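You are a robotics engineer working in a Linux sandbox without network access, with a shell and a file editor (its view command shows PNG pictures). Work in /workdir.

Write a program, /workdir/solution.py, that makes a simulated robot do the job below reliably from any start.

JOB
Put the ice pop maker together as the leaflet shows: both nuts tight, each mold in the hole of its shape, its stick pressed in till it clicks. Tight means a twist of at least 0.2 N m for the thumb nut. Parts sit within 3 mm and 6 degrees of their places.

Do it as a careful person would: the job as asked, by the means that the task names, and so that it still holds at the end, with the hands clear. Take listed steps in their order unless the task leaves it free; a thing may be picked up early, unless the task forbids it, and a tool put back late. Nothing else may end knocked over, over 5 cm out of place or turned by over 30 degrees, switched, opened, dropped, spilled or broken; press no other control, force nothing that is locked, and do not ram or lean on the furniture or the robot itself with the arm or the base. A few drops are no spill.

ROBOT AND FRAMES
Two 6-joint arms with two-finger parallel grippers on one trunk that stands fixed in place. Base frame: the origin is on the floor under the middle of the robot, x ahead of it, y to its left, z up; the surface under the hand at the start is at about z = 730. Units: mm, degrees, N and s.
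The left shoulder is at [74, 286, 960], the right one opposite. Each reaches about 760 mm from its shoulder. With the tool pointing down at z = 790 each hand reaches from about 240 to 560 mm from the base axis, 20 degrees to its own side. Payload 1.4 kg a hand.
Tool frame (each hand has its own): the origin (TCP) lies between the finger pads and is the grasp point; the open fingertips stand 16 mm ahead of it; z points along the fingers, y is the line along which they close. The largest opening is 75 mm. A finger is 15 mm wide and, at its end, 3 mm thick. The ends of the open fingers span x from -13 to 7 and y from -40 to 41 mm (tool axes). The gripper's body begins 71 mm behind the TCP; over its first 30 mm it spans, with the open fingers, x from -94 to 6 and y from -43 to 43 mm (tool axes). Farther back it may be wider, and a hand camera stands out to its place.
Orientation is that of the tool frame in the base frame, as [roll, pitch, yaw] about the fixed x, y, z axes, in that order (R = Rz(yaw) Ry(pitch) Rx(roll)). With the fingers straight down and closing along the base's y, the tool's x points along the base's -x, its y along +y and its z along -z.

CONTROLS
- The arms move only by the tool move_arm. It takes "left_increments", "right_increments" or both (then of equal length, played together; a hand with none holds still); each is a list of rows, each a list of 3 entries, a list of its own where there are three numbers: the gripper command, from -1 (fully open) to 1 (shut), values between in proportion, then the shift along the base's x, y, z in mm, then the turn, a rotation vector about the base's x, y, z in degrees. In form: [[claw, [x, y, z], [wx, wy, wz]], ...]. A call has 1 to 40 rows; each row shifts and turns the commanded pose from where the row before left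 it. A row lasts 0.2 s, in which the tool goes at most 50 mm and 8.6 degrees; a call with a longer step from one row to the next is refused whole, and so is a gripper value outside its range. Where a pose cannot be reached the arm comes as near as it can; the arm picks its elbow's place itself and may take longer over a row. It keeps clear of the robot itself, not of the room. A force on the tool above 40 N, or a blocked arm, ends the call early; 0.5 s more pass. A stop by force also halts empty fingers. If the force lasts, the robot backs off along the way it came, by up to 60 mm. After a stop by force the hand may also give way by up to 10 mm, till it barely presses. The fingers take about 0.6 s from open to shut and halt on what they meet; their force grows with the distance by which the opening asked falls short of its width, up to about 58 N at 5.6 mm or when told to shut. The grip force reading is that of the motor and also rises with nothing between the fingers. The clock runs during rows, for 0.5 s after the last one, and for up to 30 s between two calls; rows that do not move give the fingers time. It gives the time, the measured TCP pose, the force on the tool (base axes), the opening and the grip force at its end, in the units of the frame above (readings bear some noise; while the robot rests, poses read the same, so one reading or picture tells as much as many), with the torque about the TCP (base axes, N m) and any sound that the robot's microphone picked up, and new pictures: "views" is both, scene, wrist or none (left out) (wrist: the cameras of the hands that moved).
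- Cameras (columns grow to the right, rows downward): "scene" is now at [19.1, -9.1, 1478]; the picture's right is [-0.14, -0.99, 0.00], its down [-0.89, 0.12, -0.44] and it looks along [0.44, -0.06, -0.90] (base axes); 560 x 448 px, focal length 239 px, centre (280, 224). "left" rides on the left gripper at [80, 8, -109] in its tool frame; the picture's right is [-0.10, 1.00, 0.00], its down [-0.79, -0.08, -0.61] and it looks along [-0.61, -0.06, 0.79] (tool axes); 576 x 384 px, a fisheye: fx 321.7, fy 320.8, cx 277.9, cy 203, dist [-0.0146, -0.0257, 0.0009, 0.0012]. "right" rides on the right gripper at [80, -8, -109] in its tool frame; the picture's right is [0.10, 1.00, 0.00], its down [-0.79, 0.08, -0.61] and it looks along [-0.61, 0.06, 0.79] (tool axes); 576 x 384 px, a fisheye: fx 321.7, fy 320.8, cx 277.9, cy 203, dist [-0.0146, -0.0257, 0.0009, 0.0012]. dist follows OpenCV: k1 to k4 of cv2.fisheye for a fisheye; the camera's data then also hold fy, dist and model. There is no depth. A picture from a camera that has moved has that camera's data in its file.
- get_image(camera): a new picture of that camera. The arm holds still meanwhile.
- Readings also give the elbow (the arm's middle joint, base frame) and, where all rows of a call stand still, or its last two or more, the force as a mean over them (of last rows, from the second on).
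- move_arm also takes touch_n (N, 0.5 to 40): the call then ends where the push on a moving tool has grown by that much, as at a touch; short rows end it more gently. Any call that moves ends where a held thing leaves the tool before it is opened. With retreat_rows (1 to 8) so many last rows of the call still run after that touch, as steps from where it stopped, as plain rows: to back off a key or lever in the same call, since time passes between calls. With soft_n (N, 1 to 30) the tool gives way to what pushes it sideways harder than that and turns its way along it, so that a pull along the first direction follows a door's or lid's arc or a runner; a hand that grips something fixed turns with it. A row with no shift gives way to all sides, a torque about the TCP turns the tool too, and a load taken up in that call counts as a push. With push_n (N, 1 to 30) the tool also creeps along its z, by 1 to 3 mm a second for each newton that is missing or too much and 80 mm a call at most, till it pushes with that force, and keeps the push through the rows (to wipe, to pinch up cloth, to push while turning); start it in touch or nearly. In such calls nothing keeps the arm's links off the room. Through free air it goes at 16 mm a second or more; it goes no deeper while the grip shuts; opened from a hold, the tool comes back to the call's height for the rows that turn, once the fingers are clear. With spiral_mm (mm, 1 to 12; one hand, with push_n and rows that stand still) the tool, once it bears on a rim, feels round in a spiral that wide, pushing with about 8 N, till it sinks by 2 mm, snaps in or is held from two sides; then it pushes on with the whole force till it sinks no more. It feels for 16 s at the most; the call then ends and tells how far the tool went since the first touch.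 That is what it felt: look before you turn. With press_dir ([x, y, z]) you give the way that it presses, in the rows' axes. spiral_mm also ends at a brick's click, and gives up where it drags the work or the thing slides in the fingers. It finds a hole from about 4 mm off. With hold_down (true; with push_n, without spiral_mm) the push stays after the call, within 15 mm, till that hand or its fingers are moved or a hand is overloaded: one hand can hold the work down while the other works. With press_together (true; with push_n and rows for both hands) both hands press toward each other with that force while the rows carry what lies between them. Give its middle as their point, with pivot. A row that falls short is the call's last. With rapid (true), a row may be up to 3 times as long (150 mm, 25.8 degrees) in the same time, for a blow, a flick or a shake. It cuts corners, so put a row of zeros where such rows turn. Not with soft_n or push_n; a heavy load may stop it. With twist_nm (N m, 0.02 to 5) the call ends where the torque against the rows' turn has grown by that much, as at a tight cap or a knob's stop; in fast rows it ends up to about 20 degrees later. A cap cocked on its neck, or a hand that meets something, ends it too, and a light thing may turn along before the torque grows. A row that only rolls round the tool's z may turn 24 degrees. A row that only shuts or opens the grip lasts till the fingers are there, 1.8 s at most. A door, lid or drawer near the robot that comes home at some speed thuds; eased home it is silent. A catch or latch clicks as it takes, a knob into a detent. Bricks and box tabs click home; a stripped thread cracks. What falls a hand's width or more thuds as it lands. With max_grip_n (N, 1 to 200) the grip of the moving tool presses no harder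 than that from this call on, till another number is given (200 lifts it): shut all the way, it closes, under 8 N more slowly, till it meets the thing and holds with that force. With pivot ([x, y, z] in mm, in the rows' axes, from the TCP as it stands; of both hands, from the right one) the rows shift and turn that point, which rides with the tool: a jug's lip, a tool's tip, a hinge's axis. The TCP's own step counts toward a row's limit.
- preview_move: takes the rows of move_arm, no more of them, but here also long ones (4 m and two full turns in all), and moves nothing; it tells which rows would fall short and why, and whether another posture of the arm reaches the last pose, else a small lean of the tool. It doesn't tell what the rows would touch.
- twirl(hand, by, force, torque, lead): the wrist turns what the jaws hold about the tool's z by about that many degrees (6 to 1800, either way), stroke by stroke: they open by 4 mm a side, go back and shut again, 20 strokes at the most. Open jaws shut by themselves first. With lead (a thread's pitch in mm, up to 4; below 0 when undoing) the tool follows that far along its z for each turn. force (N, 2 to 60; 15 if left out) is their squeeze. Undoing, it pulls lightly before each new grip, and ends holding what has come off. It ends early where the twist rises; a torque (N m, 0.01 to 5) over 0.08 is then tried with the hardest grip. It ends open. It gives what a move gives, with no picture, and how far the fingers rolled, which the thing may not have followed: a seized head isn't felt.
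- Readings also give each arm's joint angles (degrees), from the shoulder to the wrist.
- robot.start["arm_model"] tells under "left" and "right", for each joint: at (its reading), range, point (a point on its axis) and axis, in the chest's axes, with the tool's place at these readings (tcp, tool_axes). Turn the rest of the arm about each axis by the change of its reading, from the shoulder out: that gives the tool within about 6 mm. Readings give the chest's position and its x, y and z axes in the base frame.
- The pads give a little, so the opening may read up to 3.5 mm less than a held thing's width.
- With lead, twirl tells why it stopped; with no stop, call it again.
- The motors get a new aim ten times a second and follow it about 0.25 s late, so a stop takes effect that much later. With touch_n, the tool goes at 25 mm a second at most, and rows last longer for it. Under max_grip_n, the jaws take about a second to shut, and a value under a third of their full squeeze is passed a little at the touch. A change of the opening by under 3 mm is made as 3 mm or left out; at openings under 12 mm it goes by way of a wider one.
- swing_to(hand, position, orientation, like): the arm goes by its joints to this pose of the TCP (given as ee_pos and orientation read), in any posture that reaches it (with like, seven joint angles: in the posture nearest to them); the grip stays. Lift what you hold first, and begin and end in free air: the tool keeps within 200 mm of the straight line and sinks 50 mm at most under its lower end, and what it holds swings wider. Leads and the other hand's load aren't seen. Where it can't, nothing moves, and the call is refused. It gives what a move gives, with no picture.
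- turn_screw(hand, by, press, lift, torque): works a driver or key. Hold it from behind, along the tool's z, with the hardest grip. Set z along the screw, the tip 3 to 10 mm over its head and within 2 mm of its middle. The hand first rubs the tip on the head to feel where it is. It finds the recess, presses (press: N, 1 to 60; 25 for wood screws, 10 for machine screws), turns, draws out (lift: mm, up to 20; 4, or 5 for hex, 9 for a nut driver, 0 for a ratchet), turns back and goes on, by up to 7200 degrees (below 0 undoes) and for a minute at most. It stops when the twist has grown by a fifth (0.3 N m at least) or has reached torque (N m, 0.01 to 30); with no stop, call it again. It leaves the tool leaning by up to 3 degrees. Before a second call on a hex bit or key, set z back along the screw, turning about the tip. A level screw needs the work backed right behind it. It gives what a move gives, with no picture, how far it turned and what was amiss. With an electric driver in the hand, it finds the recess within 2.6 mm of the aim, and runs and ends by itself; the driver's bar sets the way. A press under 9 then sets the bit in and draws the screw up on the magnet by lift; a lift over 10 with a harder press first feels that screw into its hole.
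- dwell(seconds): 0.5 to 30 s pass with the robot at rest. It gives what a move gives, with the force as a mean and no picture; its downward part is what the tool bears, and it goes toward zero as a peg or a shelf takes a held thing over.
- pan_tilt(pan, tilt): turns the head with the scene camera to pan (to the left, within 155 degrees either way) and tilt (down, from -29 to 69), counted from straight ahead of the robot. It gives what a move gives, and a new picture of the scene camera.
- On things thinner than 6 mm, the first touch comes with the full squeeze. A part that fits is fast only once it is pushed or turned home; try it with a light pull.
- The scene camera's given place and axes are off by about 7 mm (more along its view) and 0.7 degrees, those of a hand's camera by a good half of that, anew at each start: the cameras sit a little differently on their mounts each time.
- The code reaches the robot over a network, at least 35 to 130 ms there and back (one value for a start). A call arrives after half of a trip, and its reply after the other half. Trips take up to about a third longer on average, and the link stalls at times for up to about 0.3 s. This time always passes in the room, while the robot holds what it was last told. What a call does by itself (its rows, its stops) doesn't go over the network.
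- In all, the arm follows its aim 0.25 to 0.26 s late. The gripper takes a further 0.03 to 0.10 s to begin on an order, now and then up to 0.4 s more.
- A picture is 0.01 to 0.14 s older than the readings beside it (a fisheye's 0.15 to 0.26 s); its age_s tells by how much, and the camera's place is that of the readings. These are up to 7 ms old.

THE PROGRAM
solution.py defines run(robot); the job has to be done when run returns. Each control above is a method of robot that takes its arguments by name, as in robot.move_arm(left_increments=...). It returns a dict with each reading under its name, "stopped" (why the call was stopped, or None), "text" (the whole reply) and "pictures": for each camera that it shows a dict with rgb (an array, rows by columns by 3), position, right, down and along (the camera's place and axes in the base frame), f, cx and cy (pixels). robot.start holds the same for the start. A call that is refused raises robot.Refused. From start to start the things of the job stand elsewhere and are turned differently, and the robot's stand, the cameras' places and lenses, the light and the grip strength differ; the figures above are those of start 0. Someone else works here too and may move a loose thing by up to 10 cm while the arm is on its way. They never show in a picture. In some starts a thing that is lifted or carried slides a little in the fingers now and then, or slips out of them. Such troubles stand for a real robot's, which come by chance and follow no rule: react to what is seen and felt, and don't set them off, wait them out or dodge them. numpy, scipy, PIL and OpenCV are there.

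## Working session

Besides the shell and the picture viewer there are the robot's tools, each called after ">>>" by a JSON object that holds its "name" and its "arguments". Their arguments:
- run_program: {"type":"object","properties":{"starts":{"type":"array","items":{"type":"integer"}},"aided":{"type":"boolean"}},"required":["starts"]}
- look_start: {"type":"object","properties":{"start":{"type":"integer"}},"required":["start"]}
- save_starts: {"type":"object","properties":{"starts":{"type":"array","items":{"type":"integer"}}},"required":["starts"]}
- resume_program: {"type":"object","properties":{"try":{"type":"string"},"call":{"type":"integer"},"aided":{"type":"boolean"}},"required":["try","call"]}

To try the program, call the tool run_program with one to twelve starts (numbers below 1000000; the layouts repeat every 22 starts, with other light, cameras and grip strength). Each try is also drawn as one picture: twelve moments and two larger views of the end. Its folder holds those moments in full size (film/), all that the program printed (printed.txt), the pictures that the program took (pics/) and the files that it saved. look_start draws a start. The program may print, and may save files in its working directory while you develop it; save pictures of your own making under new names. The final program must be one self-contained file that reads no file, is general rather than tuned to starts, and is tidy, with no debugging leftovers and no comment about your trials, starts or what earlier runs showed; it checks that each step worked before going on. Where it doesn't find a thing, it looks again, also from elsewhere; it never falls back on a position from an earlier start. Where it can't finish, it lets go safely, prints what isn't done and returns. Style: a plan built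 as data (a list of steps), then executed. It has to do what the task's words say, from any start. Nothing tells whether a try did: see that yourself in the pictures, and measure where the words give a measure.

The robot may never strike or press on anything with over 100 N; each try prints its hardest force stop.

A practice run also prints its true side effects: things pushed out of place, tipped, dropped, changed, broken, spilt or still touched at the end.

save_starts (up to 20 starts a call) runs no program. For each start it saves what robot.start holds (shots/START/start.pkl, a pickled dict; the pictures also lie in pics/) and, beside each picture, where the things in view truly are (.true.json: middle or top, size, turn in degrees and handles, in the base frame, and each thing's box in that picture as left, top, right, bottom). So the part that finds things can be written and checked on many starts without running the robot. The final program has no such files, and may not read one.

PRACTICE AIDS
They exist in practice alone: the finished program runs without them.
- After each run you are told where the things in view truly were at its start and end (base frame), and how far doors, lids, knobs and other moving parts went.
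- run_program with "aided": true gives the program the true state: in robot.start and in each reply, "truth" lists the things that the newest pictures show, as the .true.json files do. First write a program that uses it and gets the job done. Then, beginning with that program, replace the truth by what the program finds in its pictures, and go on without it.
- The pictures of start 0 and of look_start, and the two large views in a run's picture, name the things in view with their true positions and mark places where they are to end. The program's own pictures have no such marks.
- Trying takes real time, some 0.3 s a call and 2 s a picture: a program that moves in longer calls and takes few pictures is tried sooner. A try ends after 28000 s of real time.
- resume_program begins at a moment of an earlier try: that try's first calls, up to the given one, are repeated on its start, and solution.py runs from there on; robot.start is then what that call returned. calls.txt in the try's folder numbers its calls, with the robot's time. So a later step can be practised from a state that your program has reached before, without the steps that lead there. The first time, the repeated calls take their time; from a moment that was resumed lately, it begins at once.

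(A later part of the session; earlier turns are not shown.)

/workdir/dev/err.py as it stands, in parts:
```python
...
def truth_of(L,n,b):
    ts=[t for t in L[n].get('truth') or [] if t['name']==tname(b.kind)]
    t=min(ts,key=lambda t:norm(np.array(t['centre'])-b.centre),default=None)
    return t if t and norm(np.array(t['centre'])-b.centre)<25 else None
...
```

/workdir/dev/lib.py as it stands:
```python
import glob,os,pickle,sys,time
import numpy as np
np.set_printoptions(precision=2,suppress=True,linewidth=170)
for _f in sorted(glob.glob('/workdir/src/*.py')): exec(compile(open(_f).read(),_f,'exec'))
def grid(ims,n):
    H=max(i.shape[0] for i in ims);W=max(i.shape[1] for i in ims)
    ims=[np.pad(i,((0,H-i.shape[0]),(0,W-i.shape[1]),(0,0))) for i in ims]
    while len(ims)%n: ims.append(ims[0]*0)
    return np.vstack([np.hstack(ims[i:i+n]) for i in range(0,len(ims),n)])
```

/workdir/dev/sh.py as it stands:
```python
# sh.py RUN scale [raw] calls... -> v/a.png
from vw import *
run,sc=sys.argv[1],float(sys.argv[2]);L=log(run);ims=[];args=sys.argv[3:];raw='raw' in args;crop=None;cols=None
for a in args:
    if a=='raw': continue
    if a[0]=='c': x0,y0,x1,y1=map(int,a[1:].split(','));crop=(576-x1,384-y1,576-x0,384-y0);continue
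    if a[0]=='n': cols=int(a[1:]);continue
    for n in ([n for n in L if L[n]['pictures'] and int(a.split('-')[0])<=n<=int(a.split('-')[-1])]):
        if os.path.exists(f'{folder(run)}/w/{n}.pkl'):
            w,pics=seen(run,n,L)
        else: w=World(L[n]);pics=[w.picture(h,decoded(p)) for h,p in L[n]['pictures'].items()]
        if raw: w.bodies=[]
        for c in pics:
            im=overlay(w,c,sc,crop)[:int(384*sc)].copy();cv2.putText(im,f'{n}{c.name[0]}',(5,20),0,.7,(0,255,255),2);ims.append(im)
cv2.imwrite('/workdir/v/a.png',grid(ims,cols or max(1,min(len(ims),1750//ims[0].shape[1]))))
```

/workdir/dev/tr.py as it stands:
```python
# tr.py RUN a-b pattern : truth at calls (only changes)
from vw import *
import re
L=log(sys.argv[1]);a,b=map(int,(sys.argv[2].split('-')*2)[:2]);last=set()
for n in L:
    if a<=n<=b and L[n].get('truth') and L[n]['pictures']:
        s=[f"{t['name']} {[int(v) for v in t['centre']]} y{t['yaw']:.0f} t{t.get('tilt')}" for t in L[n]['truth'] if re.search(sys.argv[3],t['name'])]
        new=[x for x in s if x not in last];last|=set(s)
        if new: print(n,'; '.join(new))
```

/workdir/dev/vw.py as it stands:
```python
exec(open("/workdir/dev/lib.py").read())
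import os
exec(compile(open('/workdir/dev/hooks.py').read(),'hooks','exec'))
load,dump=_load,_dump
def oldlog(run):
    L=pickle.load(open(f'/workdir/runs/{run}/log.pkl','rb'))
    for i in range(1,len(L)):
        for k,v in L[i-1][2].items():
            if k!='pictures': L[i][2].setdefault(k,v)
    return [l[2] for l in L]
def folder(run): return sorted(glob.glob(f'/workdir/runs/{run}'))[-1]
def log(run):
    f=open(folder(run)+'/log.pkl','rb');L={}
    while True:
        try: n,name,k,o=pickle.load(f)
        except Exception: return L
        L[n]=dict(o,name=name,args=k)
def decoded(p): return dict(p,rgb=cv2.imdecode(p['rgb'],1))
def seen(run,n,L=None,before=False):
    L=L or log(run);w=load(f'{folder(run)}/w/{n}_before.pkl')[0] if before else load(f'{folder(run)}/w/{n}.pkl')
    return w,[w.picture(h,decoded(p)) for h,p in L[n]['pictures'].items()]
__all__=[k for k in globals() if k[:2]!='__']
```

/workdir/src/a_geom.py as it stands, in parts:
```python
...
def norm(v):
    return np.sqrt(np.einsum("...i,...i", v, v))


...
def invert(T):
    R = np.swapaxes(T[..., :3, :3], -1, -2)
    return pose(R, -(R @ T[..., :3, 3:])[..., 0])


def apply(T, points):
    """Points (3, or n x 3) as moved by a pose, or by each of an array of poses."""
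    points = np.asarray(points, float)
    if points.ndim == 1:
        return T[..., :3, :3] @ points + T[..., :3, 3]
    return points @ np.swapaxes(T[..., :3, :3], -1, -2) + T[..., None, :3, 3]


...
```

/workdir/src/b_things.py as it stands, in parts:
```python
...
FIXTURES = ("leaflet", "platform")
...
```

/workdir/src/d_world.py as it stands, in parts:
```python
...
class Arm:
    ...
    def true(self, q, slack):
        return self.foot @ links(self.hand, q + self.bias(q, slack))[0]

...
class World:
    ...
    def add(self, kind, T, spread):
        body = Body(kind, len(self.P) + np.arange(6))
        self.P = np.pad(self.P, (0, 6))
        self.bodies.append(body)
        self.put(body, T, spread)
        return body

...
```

```bash
cd /workdir/dev; python3 tr.py 021_start9 0-1056 stick | tail -30; python3 sh.py 021_start9 1 n3 1024-1056
```

```text
901 flat pop stick [476, 11, 924] y-92 t4
908 flat pop stick [476, -8, 916] y-93 t3
915 round pop stick [472, -131, 834] y85 t0; flat pop stick [478, -8, 915] y-93 t3
921 flat pop stick [476, 1, 920] y-93 t3
927 square pop stick [472, -65, 834] y-91 t0; flat pop stick [476, 0, 920] y-93 t3
933 flat pop stick [475, 1, 920] y-93 t3
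939 flat pop stick [475, 3, 920] y-92 t3
945 flat pop stick [476, -2, 918] y-93 t3
951 flat pop stick [477, -3, 917] y-93 t3
957 flat pop stick [475, 2, 920] y-92 t3
963 flat pop stick [475, -1, 918] y-93 t3
969 square pop stick [472, -65, 834] y-90 t0; flat pop stick [475, 1, 919] y-92 t3
976 flat pop stick [477, -4, 916] y-93 t3
982 flat pop stick [476, 3, 920] y-92 t3
988 flat pop stick [477, -2, 917] y-93 t3
994 flat pop stick [476, 0, 917] y-92 t3
1001 flat pop stick [477, -1, 917] y-93 t3
1008 flat pop stick [477, 0, 917] y-93 t3
1014 flat pop stick [476, 2, 918] y-92 t3
1020 flat pop stick [476, 1, 917] y-93 t3
1026 round pop stick [470, -132, 834] y88 t0; round pop stick [423, -371, 762] y117 t107; square pop stick [561, -353, 800] y-90 t0; square pop stick [471, -66, 834] y-91 t0
1029 round pop stick [424, -369, 762] y107 t104; flat pop stick [189, -506, 1005] y-150 t5
1031 flat pop stick [499, -494, 880] y147 t54
1034 flat pop stick [579, -337, 895] y30 t52; flat pop stick [490, -355, 800] y-90 t0
1036 flat pop stick [546, -324, 925] y9 t29
1038 flat pop stick [190, -506, 1006] y-150 t5
1040 flat pop stick [375, -481, 924] y141 t40
1042 flat pop stick [371, -541, 914] y137 t62
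1045 flat pop stick [349, -350, 905] y40 t66
1048 flat pop stick [383, -402, 781] y159 t56
```

View /workdir/v/a.png

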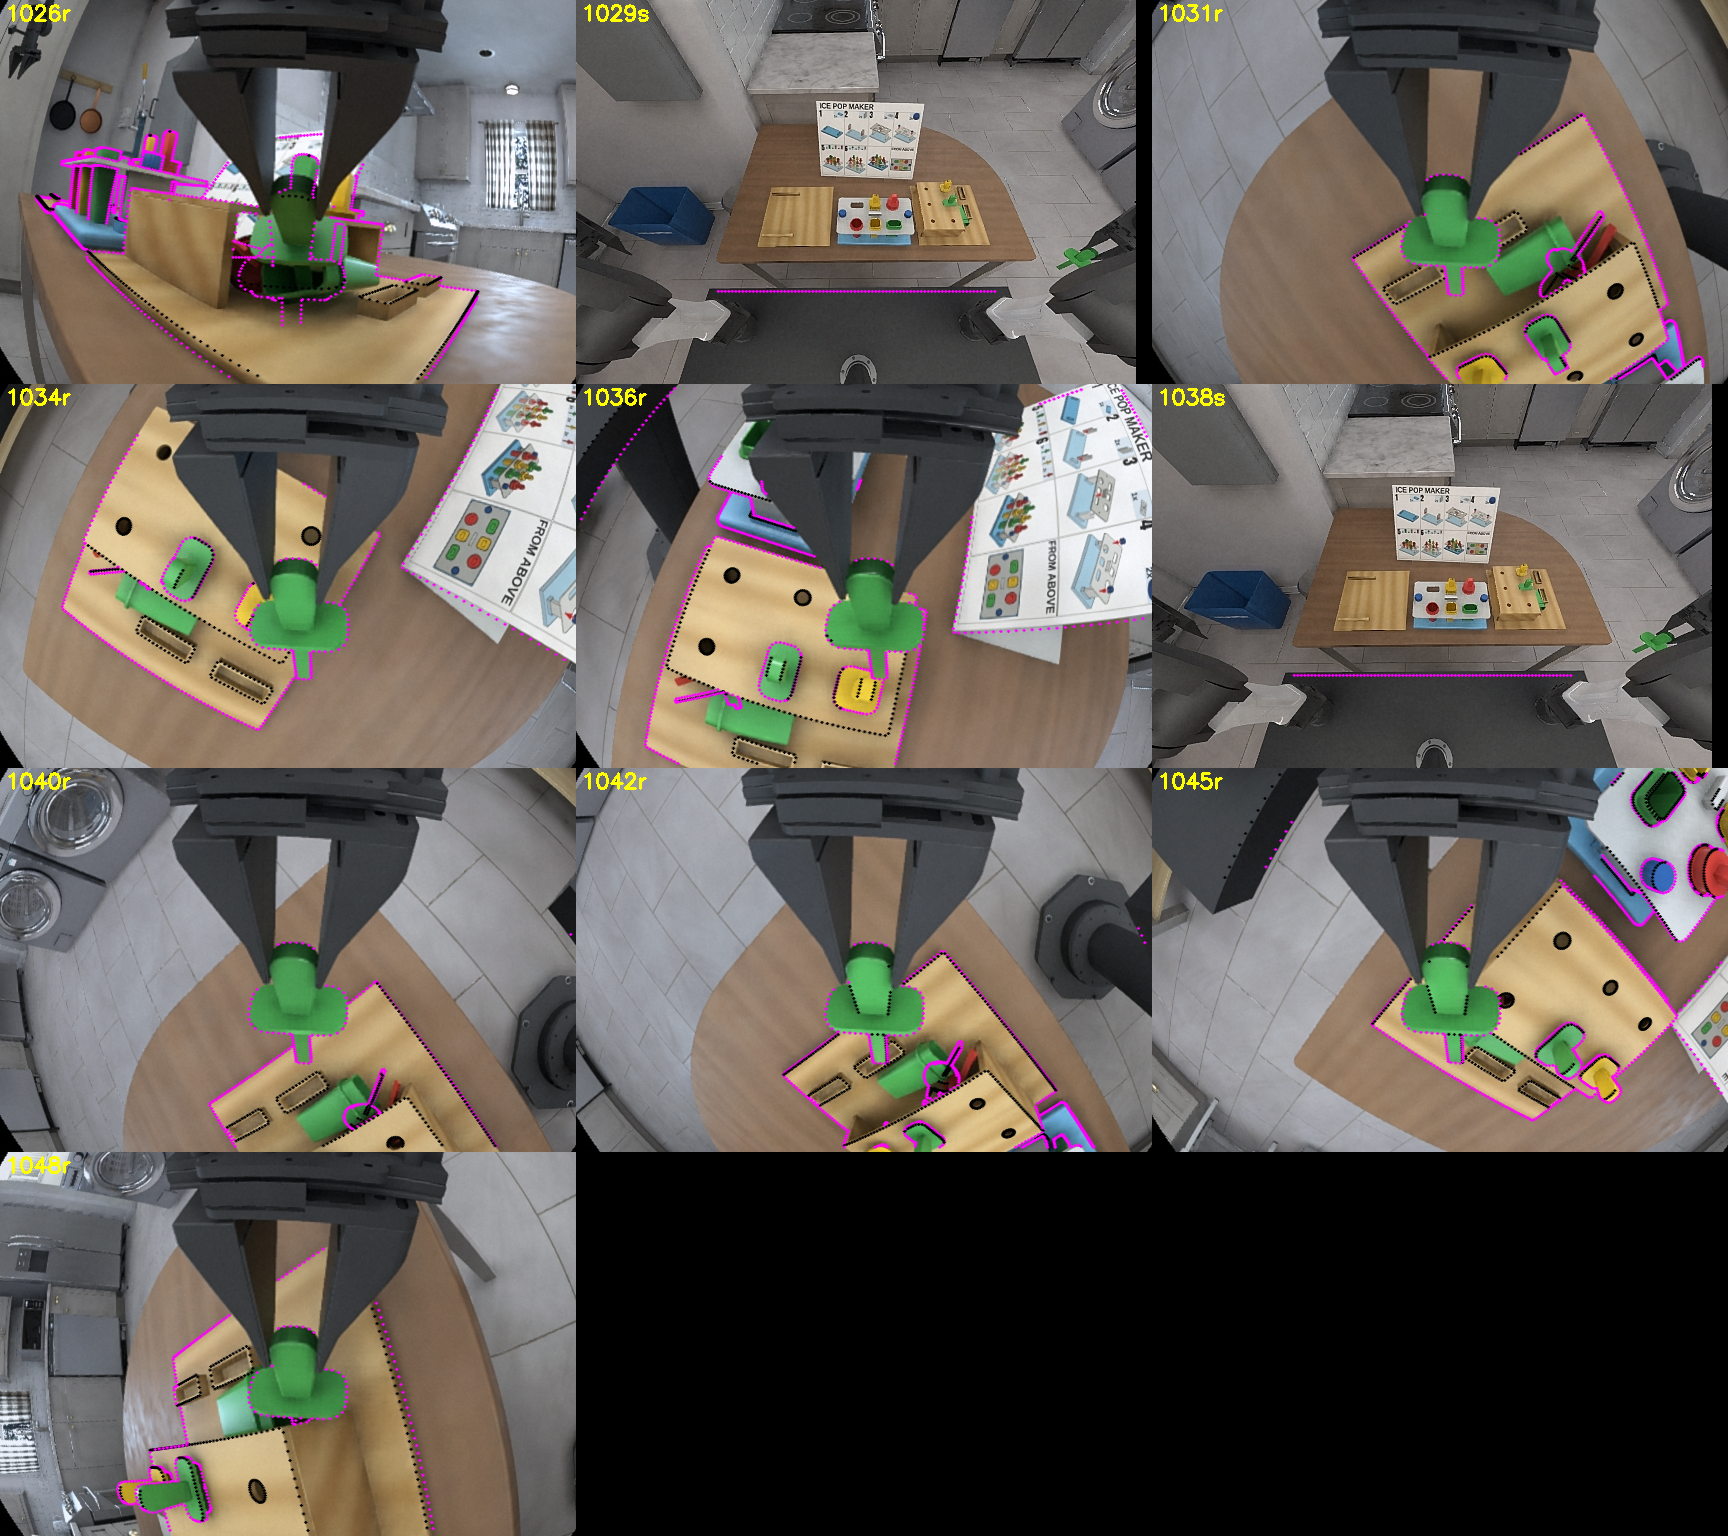

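```bash
cd /workdir/dev; cat err.py; cat vw.py; cat x20.py; grep -v ' low \[' ../runs/023_start0/out.txt | cut -c1-200 | tail -45
```

```text
# err.py RUN [a-b] [regex]: error of (held body - base or plate) against truth at each look, in base axes
from vw import *
import re
NAME={'stand':'end stand','nut':'thumb nut','plate':'mold plate','base':'freezer base'}
def tname(k): return NAME.get(k,k.replace(' stick',' pop stick'))
def truth_of(L,n,b):
    ts=[t for t in L[n].get('truth') or [] if t['name']==tname(b.kind)]
    t=min(ts,key=lambda t:norm(np.array(t['centre'])-b.centre),default=None)
    return t if t and norm(np.array(t['centre'])-b.centre)<25 else None
if __name__=='__main__':
  L=log(sys.argv[1]);a,b=map(int,(sys.argv[2] if len(sys.argv)>2 else '0-9999').split('-'));rx=sys.argv[3] if len(sys.argv)>3 else '.'
  for n in L:
    f=f'{folder(sys.argv[1])}/w/{n}.pkl'
    if a<=n<=b and os.path.exists(f):
        w=load(f);ref=w.one('base');t0=truth_of(L,n,ref)
        if t0: off=ref.centre-np.array(t0['centre'])-(0,0,.5)
        for body in w.bodies:
            if body.arm and re.search(rx,body.kind) and t0:
                t=truth_of(L,n,body)
                if t and norm(body.centre[:2]-ref.centre[:2])<160: print(n,body.kind,(body.centre-off-t['centre']).round(1),'tilt',round(angle(body.T[:3,2],Z),1),t.get('tilt'),f'sup {body.support:.2f}/{body.evidence:.0f}','sd',np.sqrt(np.diag(w.P)[body.slot][:3]).round(1))
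exec(open("/workdir/dev/lib.py").read())
import os
exec(compile(open('/workdir/dev/hooks.py').read(),'hooks','exec'))
load,dump=_load,_dump
def oldlog(run):
    L=pickle.load(open(f'/workdir/runs/{run}/log.pkl','rb'))
    for i in range(1,len(L)):
        for k,v in L[i-1][2].items():
            if k!='pictures': L[i][2].setdefault(k,v)
    return [l[2] for l in L]
def folder(run): return sorted(glob.glob(f'/workdir/runs/{run}'))[-1]
def log(run):
    f=open(folder(run)+'/log.pkl','rb');L={}
    while True:
        try: n,name,k,o=pickle.load(f)
        except Exception: return L
        L[n]=dict(o,name=name,args=k)
def decoded(p): return dict(p,rgb=cv2.imdecode(p['rgb'],1))
def seen(run,n,L=None,before=False):
    L=L or log(run);w=load(f'{folder(run)}/w/{n}_before.pkl')[0] if before else load(f'{folder(run)}/w/{n}.pkl')
    return w,[w.picture(h,decoded(p)) for h,p in L[n]['pictures'].items()]
__all__=[k for k in globals() if k[:2]!='__']
@guarded
def run(robot):
    job=resumed(robot,'021_start0',617);w=job.world
    seat=seat_of(w,'flat stick','far')
    body,T=job.fetch(job.spares('flat stick'),seat);hand=body.arm.hand;arm=body.arm
    over=lambda h: shifted(seat.parent.T@T,h*Z)
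    job.travel(hand,over(CAP+14)@invert(body.grip))
    job.check_hold(body);job.line_up(body,over(CAP+3),1.5);job.lower(hand,10);job.line_up(body,over(46),2)
    job.check_hold(body);job.line_up(body,over(43),1.0,CAP)
    checkpoint(job,'over')
    plate=w.one('plate');inward=-plate.T[:3,1]*np.sign(apply(invert(plate.T),body.centre)[1])
    start,z0=job.aims[hand],arm.reading[2,3];force=0
    for k in range(30):
        z=arm.reading[2,3]
        now=shifted(start,(z-z0-4)*Z)
        job.steer(hand,[links(hand,straining(hand,now,force*unit(0.15*inward-Z)))[0]],5,2,1)
        rep(job,hand,f'F{force} gone {z0-arm.reading[2,3]:.1f}')
        step=z-arm.reading[2,3]
        force=max(force+(1.5 if step<2 else 0 if step<5 else -1.5),0)
        w.jolt(arm);w.shake(1);job.look(hand)
        R=invert(seat.parent.T)@body.T
        print('   tip',R[:3,3].round(1),'cap',apply(R,CAP*Z).round(1),'plate',plate.T[:3,2].round(3),'mold',seat.parent.T[:3,2].round(3),'grip',body.grip[:3,3].round(1))
        if R[2,3]<MOLD_TOP-CAP+2 or force>22: break
    job.steer(hand,[shifted(start,(arm.reading[2,3]-z0)*Z)],10,5)
    job.let_go(hand);w.shake(2);w.loosen([body],np.full(6,2.));job.look(hand);print(misfit(body,seat))
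    body.home='far'
    job.press_home(body,seat)
  [628] take -> sup 0.81/79 off plan [-1.3  0.3 -0.5 -0.6 -0.7 -0.2]
== [637] t=1333.7 cpu=11 over
[638] F0 gone 5.3 right T [480.84   6.67 906.13] lag [-1.11  1.03  0.52] [-0.34  0.14 -0.57] F [1.1, 0.4, 0.3] [0.02, 0.02, 0.02] w 11.1 48.4
   tip [-0.3 -0.1 65.4] cap [  0.1   0.3 127.8] plate [-0. -0.  1.] mold [0.   0.01 1.  ] grip [39.5  0.3 78.9]
[640] F0 gone 6.5 right T [480.82   6.82 905.07] lag [-0.91  0.93 -3.58] [-0.44  0.22 -0.62] F [1.3, 0.0, 3.2] [-0.06, 0.04, -0.02] w 11.1 48.2
   tip [-0.5 -0.2 64.6] cap [ -0.3   0.6 127. ] plate [-0. -0.  1.] mold [0.   0.01 1.  ] grip [39.6  0.1 78.8]
[642] F1.5 gone 7.5 right T [480.18   6.42 904.48] lag [ -4.56  -2.16 -11.52] [-1.67  1.87 -0.74] F [-0.4, 0.3, 2.3] [-0.01, 0.04, 0.04] w 11.1 48.5
   tip [-1.  -0.5 64.2] cap [ -0.3   1.1 126.6] plate [-0. -0.  1.] mold [0.   0.01 1.  ] grip [39.9 -0.6 78.8]
[644] F3.0 gone 8.2 right T [480.37   6.03 904.72] lag [ -9.25  -5.26 -19.36] [-2.7   3.19 -0.79] F [0.8, -0.6, 4.7] [-0.02, 0.02, 0.0] w 11.1 48.9
   tip [-1.3 -0.7 64.1] cap [ -0.4   1.  126.5] plate [-0. -0.  1.] mold [0.   0.01 1.  ] grip [40.2 -0.6 78.7]
[646] F4.5 gone 9.7 right T [480.31   6.61 903.91] lag [-13.88  -8.84 -25.98] [-3.74  4.59 -0.88] F [1.3, 0.2, 6.0] [0.01, 0.02, -0.06] w 11.1 48.2
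   tip [-1.  -0.7 63.4] cap [ -0.4   1.  125.8] plate [-0. -0.  1.] mold [-0.    0.01  1.  ] grip [39.7 -0.7 78.7]
[648] F6.0 gone 12.4 right T [479.93   6.58 901.7 ] lag [-18.36 -12.24 -31.8 ] [-4.78  5.9  -1.02] F [1.4, 0.8, 5.5] [0.03, 0.03, 0.04] w 11.1 48.0
   tip [-1.2 -0.5 61.1] cap [ -0.3   1.2 123.5] plate [-0. -0.  1.] mold [-0.    0.01  1.  ] grip [40.  -0.7 78.7]
[650] F6.0 gone 15.1 right T [480.03   7.06 899.55] lag [-18.41 -12.54 -31.81] [-4.78  5.9  -1.02] F [1.5, 0.3, 6.3] [0.04, -0.03, -0.03] w 11.1 48.1
   tip [-0.8 -0.3 58.3] cap [ -0.2   1.2 120.7] plate [-0. -0.  1.] mold [-0.    0.01  1.  ] grip [39.9 -0.5 78.7]
[652] F6.0 gone 16.7 right T [480.2    6.87 897.63] lag [-18.56 -12.63 -32.91] [-4.78  5.99 -0.97] F [1.7, 0.5, 8.4] [-0.01, -0.03, 0.02] w 11.1 48.1
   tip [-1.  -0.6 56.8] cap [ -0.2   1.3 119.2] plate [-0. -0.  1.] mold [-0.    0.01  1.  ] grip [39.9 -0.7 78.5]
[654] F7.5 gone 17.5 right T [479.52   6.45 896.87] lag [-23.57 -15.38 -40.61] [-5.94  7.37 -1.14] F [1.8, 0.7, 9.1] [-0.04, -0.01, 0.0] w 11.1 48.3
   tip [-0.8 -0.3 56.6] cap [ -0.1   1.3 119. ] plate [-0. -0.  1.] mold [-0.    0.01  1.  ] grip [39.5 -0.2 78.9]
[656] F9.0 gone 18.4 right T [479.87   5.99 896.99] lag [-28.16 -19.29 -47.29] [-7.    8.59 -1.32] F [0.4, -0.6, 10.3] [0.0, -0.02, -0.01] w 11.1 48.4
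   tip [-0.4  0.  56.5] cap [  0.    1.5 118.9] plate [-0. -0.  1.] mold [-0.    0.01  1.  ] grip [39.6  0.  78.8]
[658] F10.5 gone 19.2 right T [479.58   6.44 896.79] lag [-32.85 -22.98 -53.73] [-8.06  9.88 -1.44] F [4.7, 1.2, 13.3] [-0.03, 0.03, 0.01] w 11.1 48.0
   tip [-0.5 -0.1 56. ] cap [  0.1   1.6 118.4] plate [-0.   -0.01  1.  ] mold [-0.    0.01  1.  ] grip [39.7 -0.3 79. ]
[660] F12.0 gone 20.6 right T [479.85   6.19 896.26] lag [-38.07 -26.37 -59.65] [-9.02 11.1  -1.41] F [-1.4, -1.3, 12.5] [0.03, -0.06, -0.02] w 11.1 48.5
   tip [-0.4 -0.5 55.9] cap [  0.3   1.7 118.2] plate [ 0.   -0.01  1.  ] mold [0.   0.01 1.  ] grip [39.4 -0.8 78.8]
[662] F13.5 gone 21.2 right T [480.11   6.91 896.3 ] lag [-43.8  -30.44 -66.14] [-10.3   12.47  -1.55] F [-2.0, -1.6, 13.1] [0.04, -0.1, -0.1] w 11.1 48.2
   tip [-0.4 -0.5 55.8] cap [  0.2   2.2 118.2] plate [ 0.01 -0.01  1.  ] mold [0.01 0.01 1.  ] grip [39.4 -0.9 78.8]
[664] F15.0 gone 21.5 right T [480.02   6.42 896.12] lag [-49.24 -34.23 -72.1 ] [-11.47  14.01  -1.59] F [2.1, 0.3, 16.0] [0.02, -0.06, -0.03] w 11.1 47.7
   tip [-0.9 -0.6 55.8] cap [  0.    2.6 118.1] plate [ 0.01 -0.01  1.  ] mold [0.01 0.   1.  ] grip [40.3 -0.7 78.6]
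[666] F16.5 gone 25.2 right T [479.88   6.5  893.3 ] lag [-54.37 -38.1  -74.52] [-12.45  15.21  -1.64] F [1.1, 0.7, 15.7] [0.08, -0.11, -0.02] w 11.1 48.5
   tip [-1.4 -0.4 50.6] cap [  0.1   1.6 113. ] plate [ 0.   -0.01  1.  ] mold [0.   0.01 1.  ] grip [40.1 -0.4 78.7]
[668] F16.5 gone 32.7 right T [480.18   6.37 886.47] lag [-55.11 -38.72 -72.67] [-12.26  14.96  -1.71] F [1.9, -0.1, 15.6] [0.07, -0.08, -0.03] w 11.1 47.9
   tip [-1.3 -0.6 42.8] cap [  0.1   1.1 105.1] plate [-0.   -0.01  1.  ] mold [-0.  0.  1.] grip [39.9 -0.6 78.8]
[670] F15.0 gone 39.2 right T [480.19   6.1  879.95] lag [-50.71 -34.9  -68.39] [-11.08  13.69  -1.63] F [2.6, -0.1, 14.3] [0.06, -0.04, 0.05] w 11.1 47.7
   tip [-1.6 -0.7 35.7] cap [-0.5  1.1 98.1] plate [-0.   -0.01  1.  ] mold [0.   0.01 1.  ] grip [39.7 -0.6 78.6]
[672] F15.0 gone 46.2 right T [480.26   5.73 872.54] lag [-51.55 -35.33 -67.82] [-10.98  13.62  -1.59] F [1.9, 0.2, 13.6] [0.11, -0.04, -0.05] w 11.1 48.5
   tip [-2.9 -1.1 28.9] cap [-1.3  0.7 91.3] plate [-0.01 -0.01  1.  ] mold [-0.    0.01  1.  ] grip [40.7 -0.6 78. ]
  [674] heard: snap [[3.3, 0.5, 17.6]]
[674] F15.0 gone 49.8 right T [480.61   5.74 869.04] lag [-52.4  -36.06 -70.83] [-10.98  13.71  -1.54] F [3.3, 0.5, 17.6] [-0.23, 0.19, 0.05] w 11.1 47.7
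   tip [-2.3 -1.  27.6] cap [-1.   0.7 89.9] plate [-0.01 -0.01  1.  ] mold [-0.    0.01  1.  ] grip [40.4 -0.2 78. ]
(np.float64(0.22980124008663014), np.float64(0.7256178348631721), 1.9847271284649601)
  [679] pressing -> left t17 w27.0
  [691] stopped: stopped in row 6 (left hand): the arm was blocked (hand on something outside); the commanded pose is now the measured one
  [694] press_home -> [ 0.6 -0.3  1.9]
```

```bash
cd /workdir/dev; cat > t52.py <<'E'
# true position of the held part in the tool frame at each look: jumps show slides
from err import *
for run in sys.argv[1:]:
    L=log(run);prev=None;out=[]
    for n in L:
        f=f'{folder(run)}/w/{n}.pkl'
        if not os.path.exists(f): continue
        w=load(f);hs=[b for b in w.bodies if b.arm]
        if not hs: prev=None;continue
        b=hs[0];t=truth_of(L,n,b)
        if not t: continue
        offs=[]
        for o in w.bodies:
            if not o.arm and o.kind not in FIXTURES+('rack','board'):
                u=truth_of(L,n,o)
                if u and o.support>.5 and o.evidence>20: offs.append(o.centre-u['centre'])
        if not offs: continue
        g=apply(invert(b.arm.T),np.array(t['centre'])+np.median(offs,0));e=apply(invert(b.arm.T),b.centre)
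        key=(b.kind,b.arm.hand)
        if prev and prev[0]==key and norm(g-prev[1])>3.2: out.append(f'{n} {b.kind} true {(g-prev[1]).round(0)} est {(e-prev[2]).round(0)} sup {b.support:.2f}')
        prev=(key,g,e)
    print(run,len(out));print('\n'.join(out[:14]))
E
python3 t52.py 021_start0 021_start3 021_start9 021_start15 021_start21; python3 err.py 021_start15 38-140 stand; python3 sh.py 021_start15 2.5 c170,100,410,384 n4 45-62
```

```text
021_start0 0

021_start3 2
534 flat mold true [ 2. -1.  2.] est [ 3. -0. -0.] sup 0.61
948 flat stick true [-4. -1.  8.] est [-0. -0.  0.] sup 0.00
021_start9 2
1031 flat stick true [-22.  -3.  10.] est [-21.  -3.   8.] sup 0.84
1064 flat stick true [ -3. -10.  12.] est [ 0. -0.  0.] sup 0.20
021_start15 5
238 plate true [-3. -1.  2.] est [-0.  0.  0.] sup 0.00
249 plate true [ 4.  1. -1.] est [-0.  1.  1.] sup 0.65
334 nut true [-3. -1. -0.] est [ 0.  0. -0.] sup 0.00
444 nut true [ 1.  3. -1.] est [1. 1. 1.] sup 0.57
767 round stick true [-3.  1. -2.] est [-1.  0. -3.] sup 0.74
021_start21 1
133 nut true [ 2. -3. -0.] est [ 1. -1.  1.] sup 0.68
51 stand [ 2.8 -0.3 -3.4] tilt 0.4 1 sup 0.83/71 sd [0.2 0.4 0.4]
61 stand [ 4.3  0.1 -5.4] tilt 1.0 1 sup 0.84/71 sd [0.2 0.4 0.4]
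85 stand [-2.9 -0.2  1. ] tilt 4.0 13 sup 0.73/71 sd [0.2 0.6 0.6]
87 stand [-1.7  0.1  1.9] tilt 6.2 10 sup 0.85/65 sd [0.3 0.4 0.3]
111 stand [ 2.1 -0.1 -2.8] tilt 0.5 1 sup 0.82/71 sd [0.2 0.4 0.4]
134 stand [ 2.2  0.5 -2.4] tilt 2.8 1 sup 0.69/65 sd [0.2 0.5 0.5]
136 stand [ 1.5 -0.5 -4.2] tilt 2.0 2 sup 0.69/66 sd [0.2 0.5 0.5]
```

View /workdir/v/a.png

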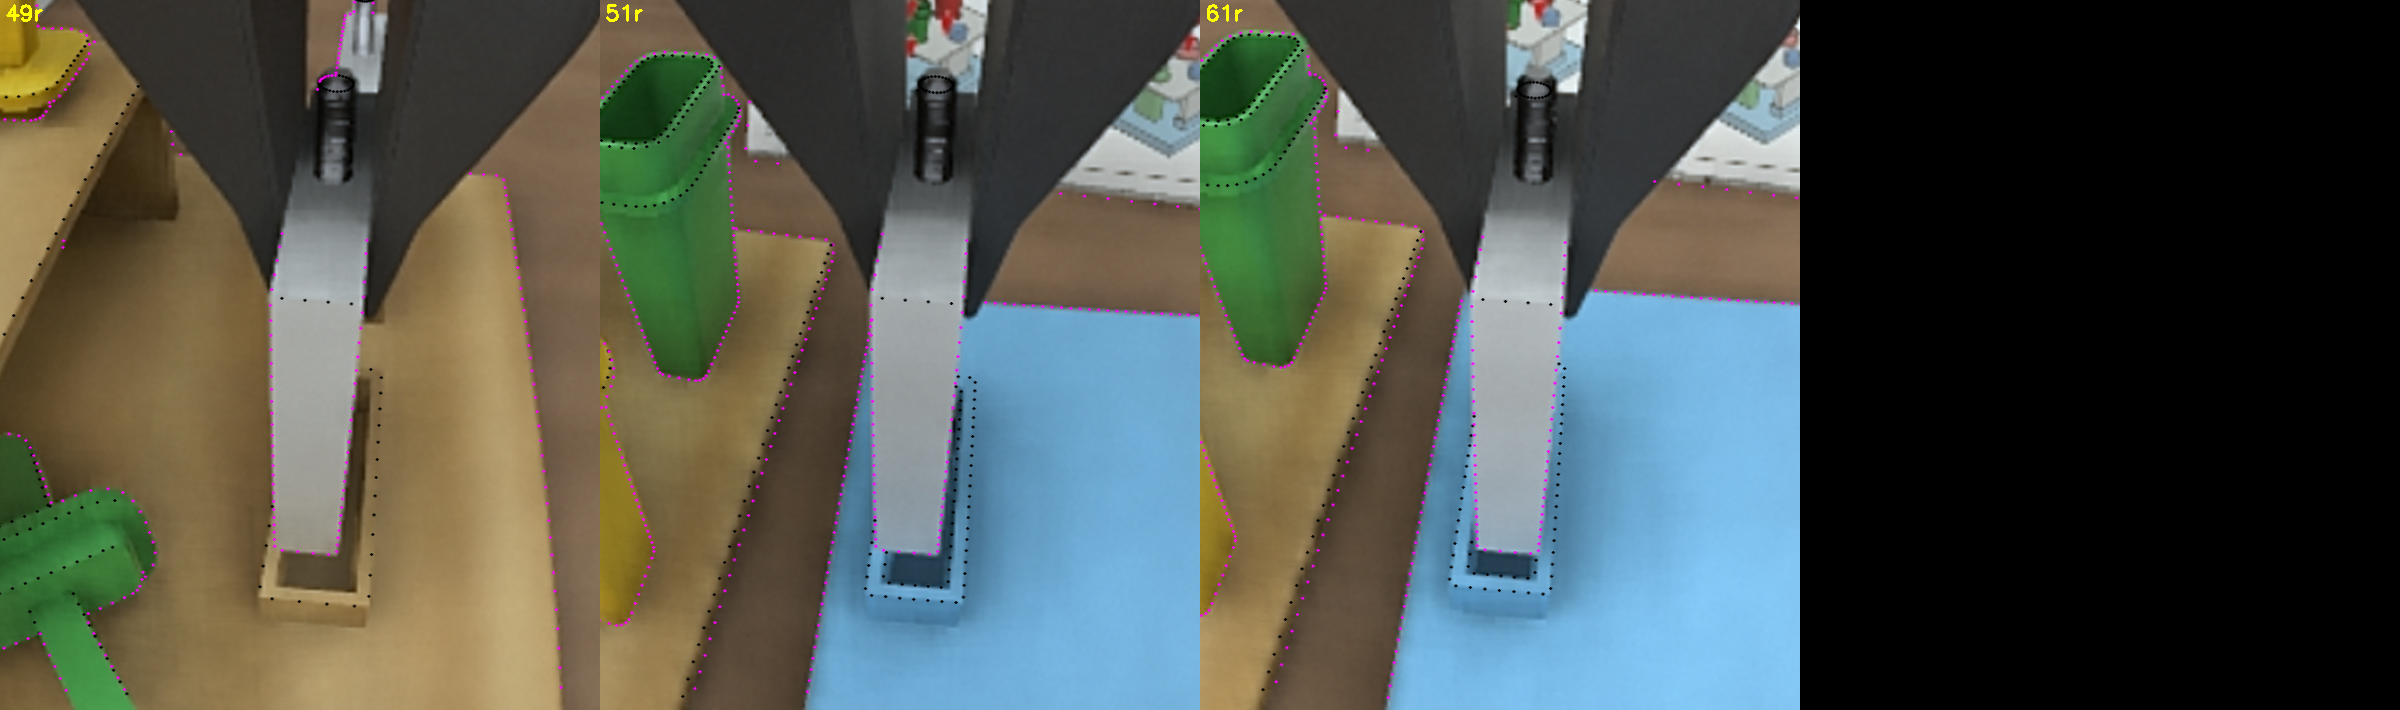

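```bash
cd /workdir/dev; python3 - <<'E'
import json,glob
s={}
for f in glob.glob('/workdir/shots/[0-5]/pics/*.true.json'):
    d=json.load(open(f))
    for t in (d if isinstance(d,list) else d.get('things') or d.get('truth')):
        s.setdefault(t['name'],set()).add(tuple(t.get('size',())))
for k,v in s.items(): print(k,list(v)[:3])
E
for s in 0 3 9 21; do python3 err.py 021_start$s 0-200 stand; done; for s in 0 3 15; do python3 err.py 021_start$s 300-900 'mold|stick' | awk '{$NF="";print}' | cut -c1-70 | head -22; done
```

```text
freezer base [(280.0, 160.0, 35.0)]
end stand [(12.0, 56.0, 88.0)]
mold plate [(272.0, 154.0, 23.0)]
round mold [(46.0, 46.0, 89.0)]
square mold [(44.0, 44.0, 89.0)]
flat mold [(56.0, 34.0, 89.0)]
thumb nut [(27.0, 27.0, 19.0)]
round pop stick [(42.0, 42.0, 108.0)]
square pop stick [(40.0, 40.0, 108.0)]
flat pop stick [(52.0, 30.0, 108.0)]
40 stand [ 0.2  0.2 -1.5] tilt 0.7 3 sup 0.65/72 sd [0.2 0.5 0.6]
63 stand [0.5 0.4 0. ] tilt 1.1 2 sup 0.76/75 sd [0.1 0.4 0.5]
93 stand [-0.2  1.   1.2] tilt 0.5 2 sup 0.79/71 sd [0.2 0.4 0.4]
117 stand [1.1 0.8 0.7] tilt 0.8 2 sup 0.77/66 sd [0.3 0.5 0.3]
65 stand [-1.1 -0.2  1.2] tilt 0.6 3 sup 0.73/68 sd [0.2 0.5 0.5]
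86 stand [ 0.7 -0.6  1.1] tilt 0.7 3 sup 0.81/67 sd [0.2 0.5 0.3]
56 stand [-0.8  0.4  2. ] tilt 0.4 1 sup 0.80/72 sd [0.1 0.4 0.5]
80 stand [-1.3  0.6  1.8] tilt 0.4 2 sup 0.79/73 sd [0.1 0.4 0.5]
328 round mold [ 0. 0.4 -0.1] tilt 0.2 1 sup 0.60/134 sd [0.2 0.5 
339 round mold [-0.6 -0.2 -0.3] tilt 0.2 1 sup 0.54/94 sd [0.2 0.6 
358 square mold [-2.3 -0.1 -0.1] tilt 2.2 1 sup 0.61/143 sd [0.2 0.4 
365 square mold [-0. 0.1 -0.2] tilt 3.7 3 sup 0.48/107 sd [0.3 0.7 
373 square mold [-0.3 0.7 -0.5] tilt 0.7 1 sup 0.55/105 sd [0.2 0.6 
397 flat mold [-1. 0.1 0.2] tilt 0.5 0 sup 0.74/136 sd [0.4 0.2 
408 flat mold [-1.2 1.1 1. ] tilt 0.3 0 sup 0.66/104 sd [0.6 0.2 
434 round mold [-1.4 -0.2 0. ] tilt 0.8 1 sup 0.65/133 sd [0.2 0.4 
441 round mold [-0.7 0.6 -0.8] tilt 0.5 0 sup 0.49/90 sd [0.4 0.7 
461 square mold [-0.4 -0.1 -0.1] tilt 1.0 1 sup 0.66/147 sd [0.4 0.2 
470 square mold [ 0.3 0.5 -0.3] tilt 1.3 1 sup 0.56/106 sd [0.5 0.2 
492 flat mold [-0.5 -0.8 -0.2] tilt 1.0 1 sup 0.70/136 sd [0.4 0.2 
501 flat mold [-0.7 0.8 0. ] tilt 0.3 1 sup 0.63/105 sd [0.6 0.2 
524 round stick [-0.4 -0.5 0.5] tilt 135.4 135 sup 0.82/91 sd [0.5 0.2
526 round stick [-1.3 0.2 0.8] tilt 135.2 135 sup 0.88/62 sd [0.3 0.6 
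536 round stick [-0.1 3.3 5.7] tilt 142.6 135 sup 0.72/78 sd [0.2 0.6 
538 round stick [-1. 0. -0.3] tilt 7.9 8 sup 0.90/106 sd [0.2 0.5 
554 round stick [-0.7 -0.2 -0. ] tilt 0.3 0 sup 0.88/76 sd [0.2 0.5 
588 square stick [-1.2 0.6 -0.5] tilt 1.4 1 sup 0.69/80 sd [0.6 0.1 
595 square stick [-0.7 2.3 -1.1] tilt 0.4 1 sup 0.70/42 sd [0.6 0.2 
870 flat stick [-0.3 -0.9 0.2] tilt 54.7 56 sup 0.79/86 sd [0.5 0.2 
479 round mold [ 1.3 0.8 -0. ] tilt 0.8 1 sup 0.63/134 sd [0.1 0.4 
487 round mold [-0.4 0.4 -0.2] tilt 0.4 0 sup 0.53/94 sd [0.2 0.6 
509 square mold [ 0.9 0.5 -0.8] tilt 1.2 1 sup 0.55/145 sd [0.5 0.2 
515 square mold [-1.6 0.6 0.3] tilt 0.8 0 sup 0.46/101 sd [0.7 0.3 
534 flat mold [0.8 4.6 0.9] tilt 2.8 2 sup 0.61/122 sd [0.7 0.2 
541 flat mold [ 0.1 -0.4 0.1] tilt 3.8 4 sup 0.72/128 sd [0.6 0.2 
549 flat mold [-0.8 -0.8 -0.2] tilt 0.3 1 sup 0.68/100 sd [0.6 0.2 
569 round mold [-0.3 0.1 0.2] tilt 0.8 1 sup 0.72/124 sd [0.1 0.3 
577 round mold [-0.1 0.4 0.4] tilt 1.0 0 sup 0.57/92 sd [0.2 0.5 
600 square mold [ 0.2 -0.9 -0.3] tilt 0.7 0 sup 0.62/145 sd [0.4 0.2 
609 square mold [ 0.2 0.2 -0.5] tilt 0.4 1 sup 0.51/106 sd [0.5 0.2 
632 flat mold [ 0. -0.7 -0.4] tilt 0.3 0 sup 0.73/147 sd [0.4 0.2 
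641 flat mold [ 0.1 0.7 -0.2] tilt 0.6 1 sup 0.74/113 sd [0.5 0.2 
665 round stick [-0.8 -0. -0.3] tilt 0.7 1 sup 0.75/78 sd [0.4 0.1 
671 round stick [ 0.8 1.9 -1.4] tilt 8.0 0 sup 0.68/59 sd [0.6 0.2 
681 round stick [ 0.5 2.8 -1.9] tilt 1.6 7 sup 0.69/57 sd [0.6 0.2 
690 round stick [-0. 2.7 -2.4] tilt 0.2 9 sup 0.69/57 sd [0.6 0.2 
729 square stick [ 1.9 0.9 -0.8] tilt 0.4 1 sup 0.77/99 sd [0.1 0.4 
735 square stick [ 1.8 0.2 -1.2] tilt 0.4 1 sup 0.72/60 sd [0.2 0.4 
869 flat stick [0.9 1.4 1.1] tilt 56.6 57 sup 0.32/70 sd [1. 0.2 
871 flat stick [ 2.6 -6.4 3.2] tilt 30.4 31 sup 0.33/75 sd [0.8 0.3 
551 round mold [-0.2 0.2 0.5] tilt 0.2 0 sup 0.66/129 sd [0.1 0.3 
561 round mold [ 0.7 -0.4 -0.6] tilt 0.6 0 sup 0.58/95 sd [0.2 0.5 
584 square mold [-0.1 0.5 -0.8] tilt 0.8 1 sup 0.66/140 sd [0.1 0.3 
596 square mold [-0.2 -0. -0.1] tilt 0.2 1 sup 0.65/108 sd [0.2 0.4 
617 flat mold [-0.7 -0.4 -0.1] tilt 0.5 1 sup 0.65/135 sd [0.4 0.2 
625 flat mold [-0.2 -1.1 0.5] tilt 0.8 0 sup 0.69/107 sd [0.5 0.2 
647 round mold [-0.8 -0.1 0.3] tilt 0.7 1 sup 0.66/124 sd [0.3 0.1 
658 round mold [-0.5 0.2 -0.3] tilt 0.5 0 sup 0.59/91 sd [0.5 0.2 
681 square mold [-0.4 -0.6 0. ] tilt 0.3 0 sup 0.69/145 sd [0.3 0.1 
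689 square mold [-0.3 -0.8 0. ] tilt 0.2 0 sup 0.68/126 sd [0.3 0.2 
735 flat mold [-0.1 0. -0.6] tilt 0.7 1 sup 0.73/142 sd [0.3 0.2 
744 flat mold [ 0.2 0. -0.5] tilt 0.0 0 sup 0.68/107 sd [0.5 0.2 
767 round stick [-0.3 1. 0.7] tilt 1.8 2 sup 0.74/49 sd [0.2 0.2 
774 round stick [-0.5 0.3 0.2] tilt 1.0 0 sup 0.85/43 sd [0.2 0.2 
819 square stick [-0.2 0.1 0.5] tilt 1.6 2 sup 0.90/39 sd [0.2 0.2 
825 square stick [-0. 0.3 0.3] tilt 0.5 1 sup 0.88/35 sd [0.2 0.2 
```

```bash
cd /workdir/dev; cat x21.py; ls ../runs | tail; grep -v ' low \[' ../runs/025*/out.txt | cut -c1-220 | tail -22; cat lib.py build.py ed.py
```

```text
@guarded
def run(robot):
    nut=len([1 for t in robot.start.get('truth') or [] if t['name']=='mold plate' and t['centre'][2]>800])
    job=resumed(robot,*(('021_start21',119) if nut else ('021_start15',38)));w=job.world
    kind,where=('nut','right') if nut else ('stand','left')
    seat=seat_of(w,kind,where)
    body,T=job.fetch(job.spares(kind),seat);hand=body.arm.hand;arm=body.arm;gate=seat.gates[0][0]
    over=lambda h: shifted(seat.parent.T@T,h*Z)
    off=lambda:(body.T[:3,3]-over(0)[:3,3]).round(1)
    job.travel(hand,over(gate+14)@invert(body.grip))
    for k,astray in enumerate([(0,0),(0,0),(2,0),(0,2),(-2,0),(0,-2),(2.5,2.5),(-2.5,-2.5),(0,0)]):
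        job.line_up(body,over(gate+10),2);job.check_hold(body)
        a=np.r_[astray,0]
        job.line_up(body,shifted(over(gate+3),a),0.7);o1=off()
        job.slide(hand,shifted(over(gate-4),a)@invert(body.grip),pace=2.5)
        print(k,astray,'lined',o1,'down',off(),job.reply[hand+'_wrist_force'],'tilt',body.T[:2,2].round(2))
        if off()[2]>gate-2.5:
            t=job.reply['time']
            job.play(hand,[job.aims[hand]]*2,push_n=6,spiral_mm=4,press_dir=[0,0,-1])
            print('   spiral',round(job.reply['time']-t,1),off(),job.reply[hand+'_wrist_force'],[l for l in job.reply['text'].split('\n') if not re.match('(left|right)_|chest|head|time|truth',l)][:3])
            job.aims[hand]=arm.reading
            job.play(hand,[shifted(arm.reading,-k*Z) for k in (3,6,9,12)],touch_n=0.5)
            print('   sync',off(),job.reply[hand+'_wrist_force'])
            w.jolt(arm);w.shake();w.loosen([seat.parent],SEATED)
        job.lower(hand,-10)
import re
020_start9
021_start0
021_start15
021_start21
021_start3
021_start9
022_start0
023_start0
024_start21
025_start15
  [38] pinch stand at [ 392. -540.  780.] right w12 z56 t15 c0.0 exit [ 0.  0. 25.]
  [44] pinch -> opening 11.0
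  [47] take -> sup 0.85/72 off plan [-0.4  0.1 -0.8 -0.7 -0.2 -0.4]
0 (0, 0) lined [ 0.2  0.1 17.8] down [ 0.2  0.2 11.4] [0.0, -0.9, -0.2] tilt [ 0.01 -0.  ]
1 (0, 0) lined [-0.3 -0.  18.5] down [-0.4 -0.1 11.4] [-1.1, 0.6, 0.1] tilt [0. 0.]
2 (2, 0) lined [ 2.3 -0.3 18.9] down [1.4 0.1 9.7] [-0.2, -0.3, 0.8] tilt [ 0. -0.]
3 (0, 2) lined [-0.1  1.8 19.2] down [ 0.3  2.  10.8] [0.7, -0.1, 0.2] tilt [ 0.   -0.01]
4 (-2, 0) lined [-1.4 -0.6 18.1] down [-2.4  0.7  9.6] [-0.6, -0.1, 2.1] tilt [ 0.01 -0.  ]
5 (0, -2) lined [ 0.2 -1.5 17.7] down [-0.9 -3.  10. ] [1.3, -0.3, -0.7] tilt [ 0. -0.]
6 (2.5, 2.5) lined [ 1.8  2.3 18.4] down [3.4 2.6 9.2] [0.8, 0.5, 0.9] tilt [ 0.01 -0.  ]
7 (-2.5, -2.5) lined [-2.2 -2.  18. ] down [-3.5 -2.2  9.8] [0.6, 0.0, -0.4] tilt [ 0.   -0.01]
8 (0, 0) lined [-0.4 -0.1 18.4] down [ 0.8  1.3 12.5] [-0.5, 0.1, -0.2] tilt [ 0. -0.]
import glob,os,pickle,sys,time
import numpy as np
np.set_printoptions(precision=2,suppress=True,linewidth=170)
for _f in sorted(glob.glob('/workdir/src/*.py')): exec(compile(open(_f).read(),_f,'exec'))
def grid(ims,n):
    H=max(i.shape[0] for i in ims);W=max(i.shape[1] for i in ims)
    ims=[np.pad(i,((0,H-i.shape[0]),(0,W-i.shape[1]),(0,0))) for i in ims]
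    while len(ims)%n: ims.append(ims[0]*0)
    return np.vstack([np.hstack(ims[i:i+n]) for i in range(0,len(ims),n)])
import glob,sys
src='\n\n'.join(open(f).read() for f in sorted(glob.glob('/workdir/src/*.py')))
if len(sys.argv)>1: src+='\n\n'+open('/workdir/dev/hooks.py').read()+'\n\n'+open(sys.argv[1]).read()
open('/workdir/solution.py','w').write(src)
def sub(p,a,b,n=1):
    p='/workdir/src/'+p+'.py' if '/' not in p else p
    s=open(p).read();assert s.count(a)>=1,(p,a);open(p,'w').write(s.replace(a,b) if n==0 else s.replace(a,b,n))
def cut(p,a,b,new):
    p='/workdir/src/'+p+'.py' if '/' not in p else p
    s=open(p).read();i=s.index(a);j=s.index(b,i) if b else len(s);open(p,'w').write(s[:i]+new+s[j:])
```

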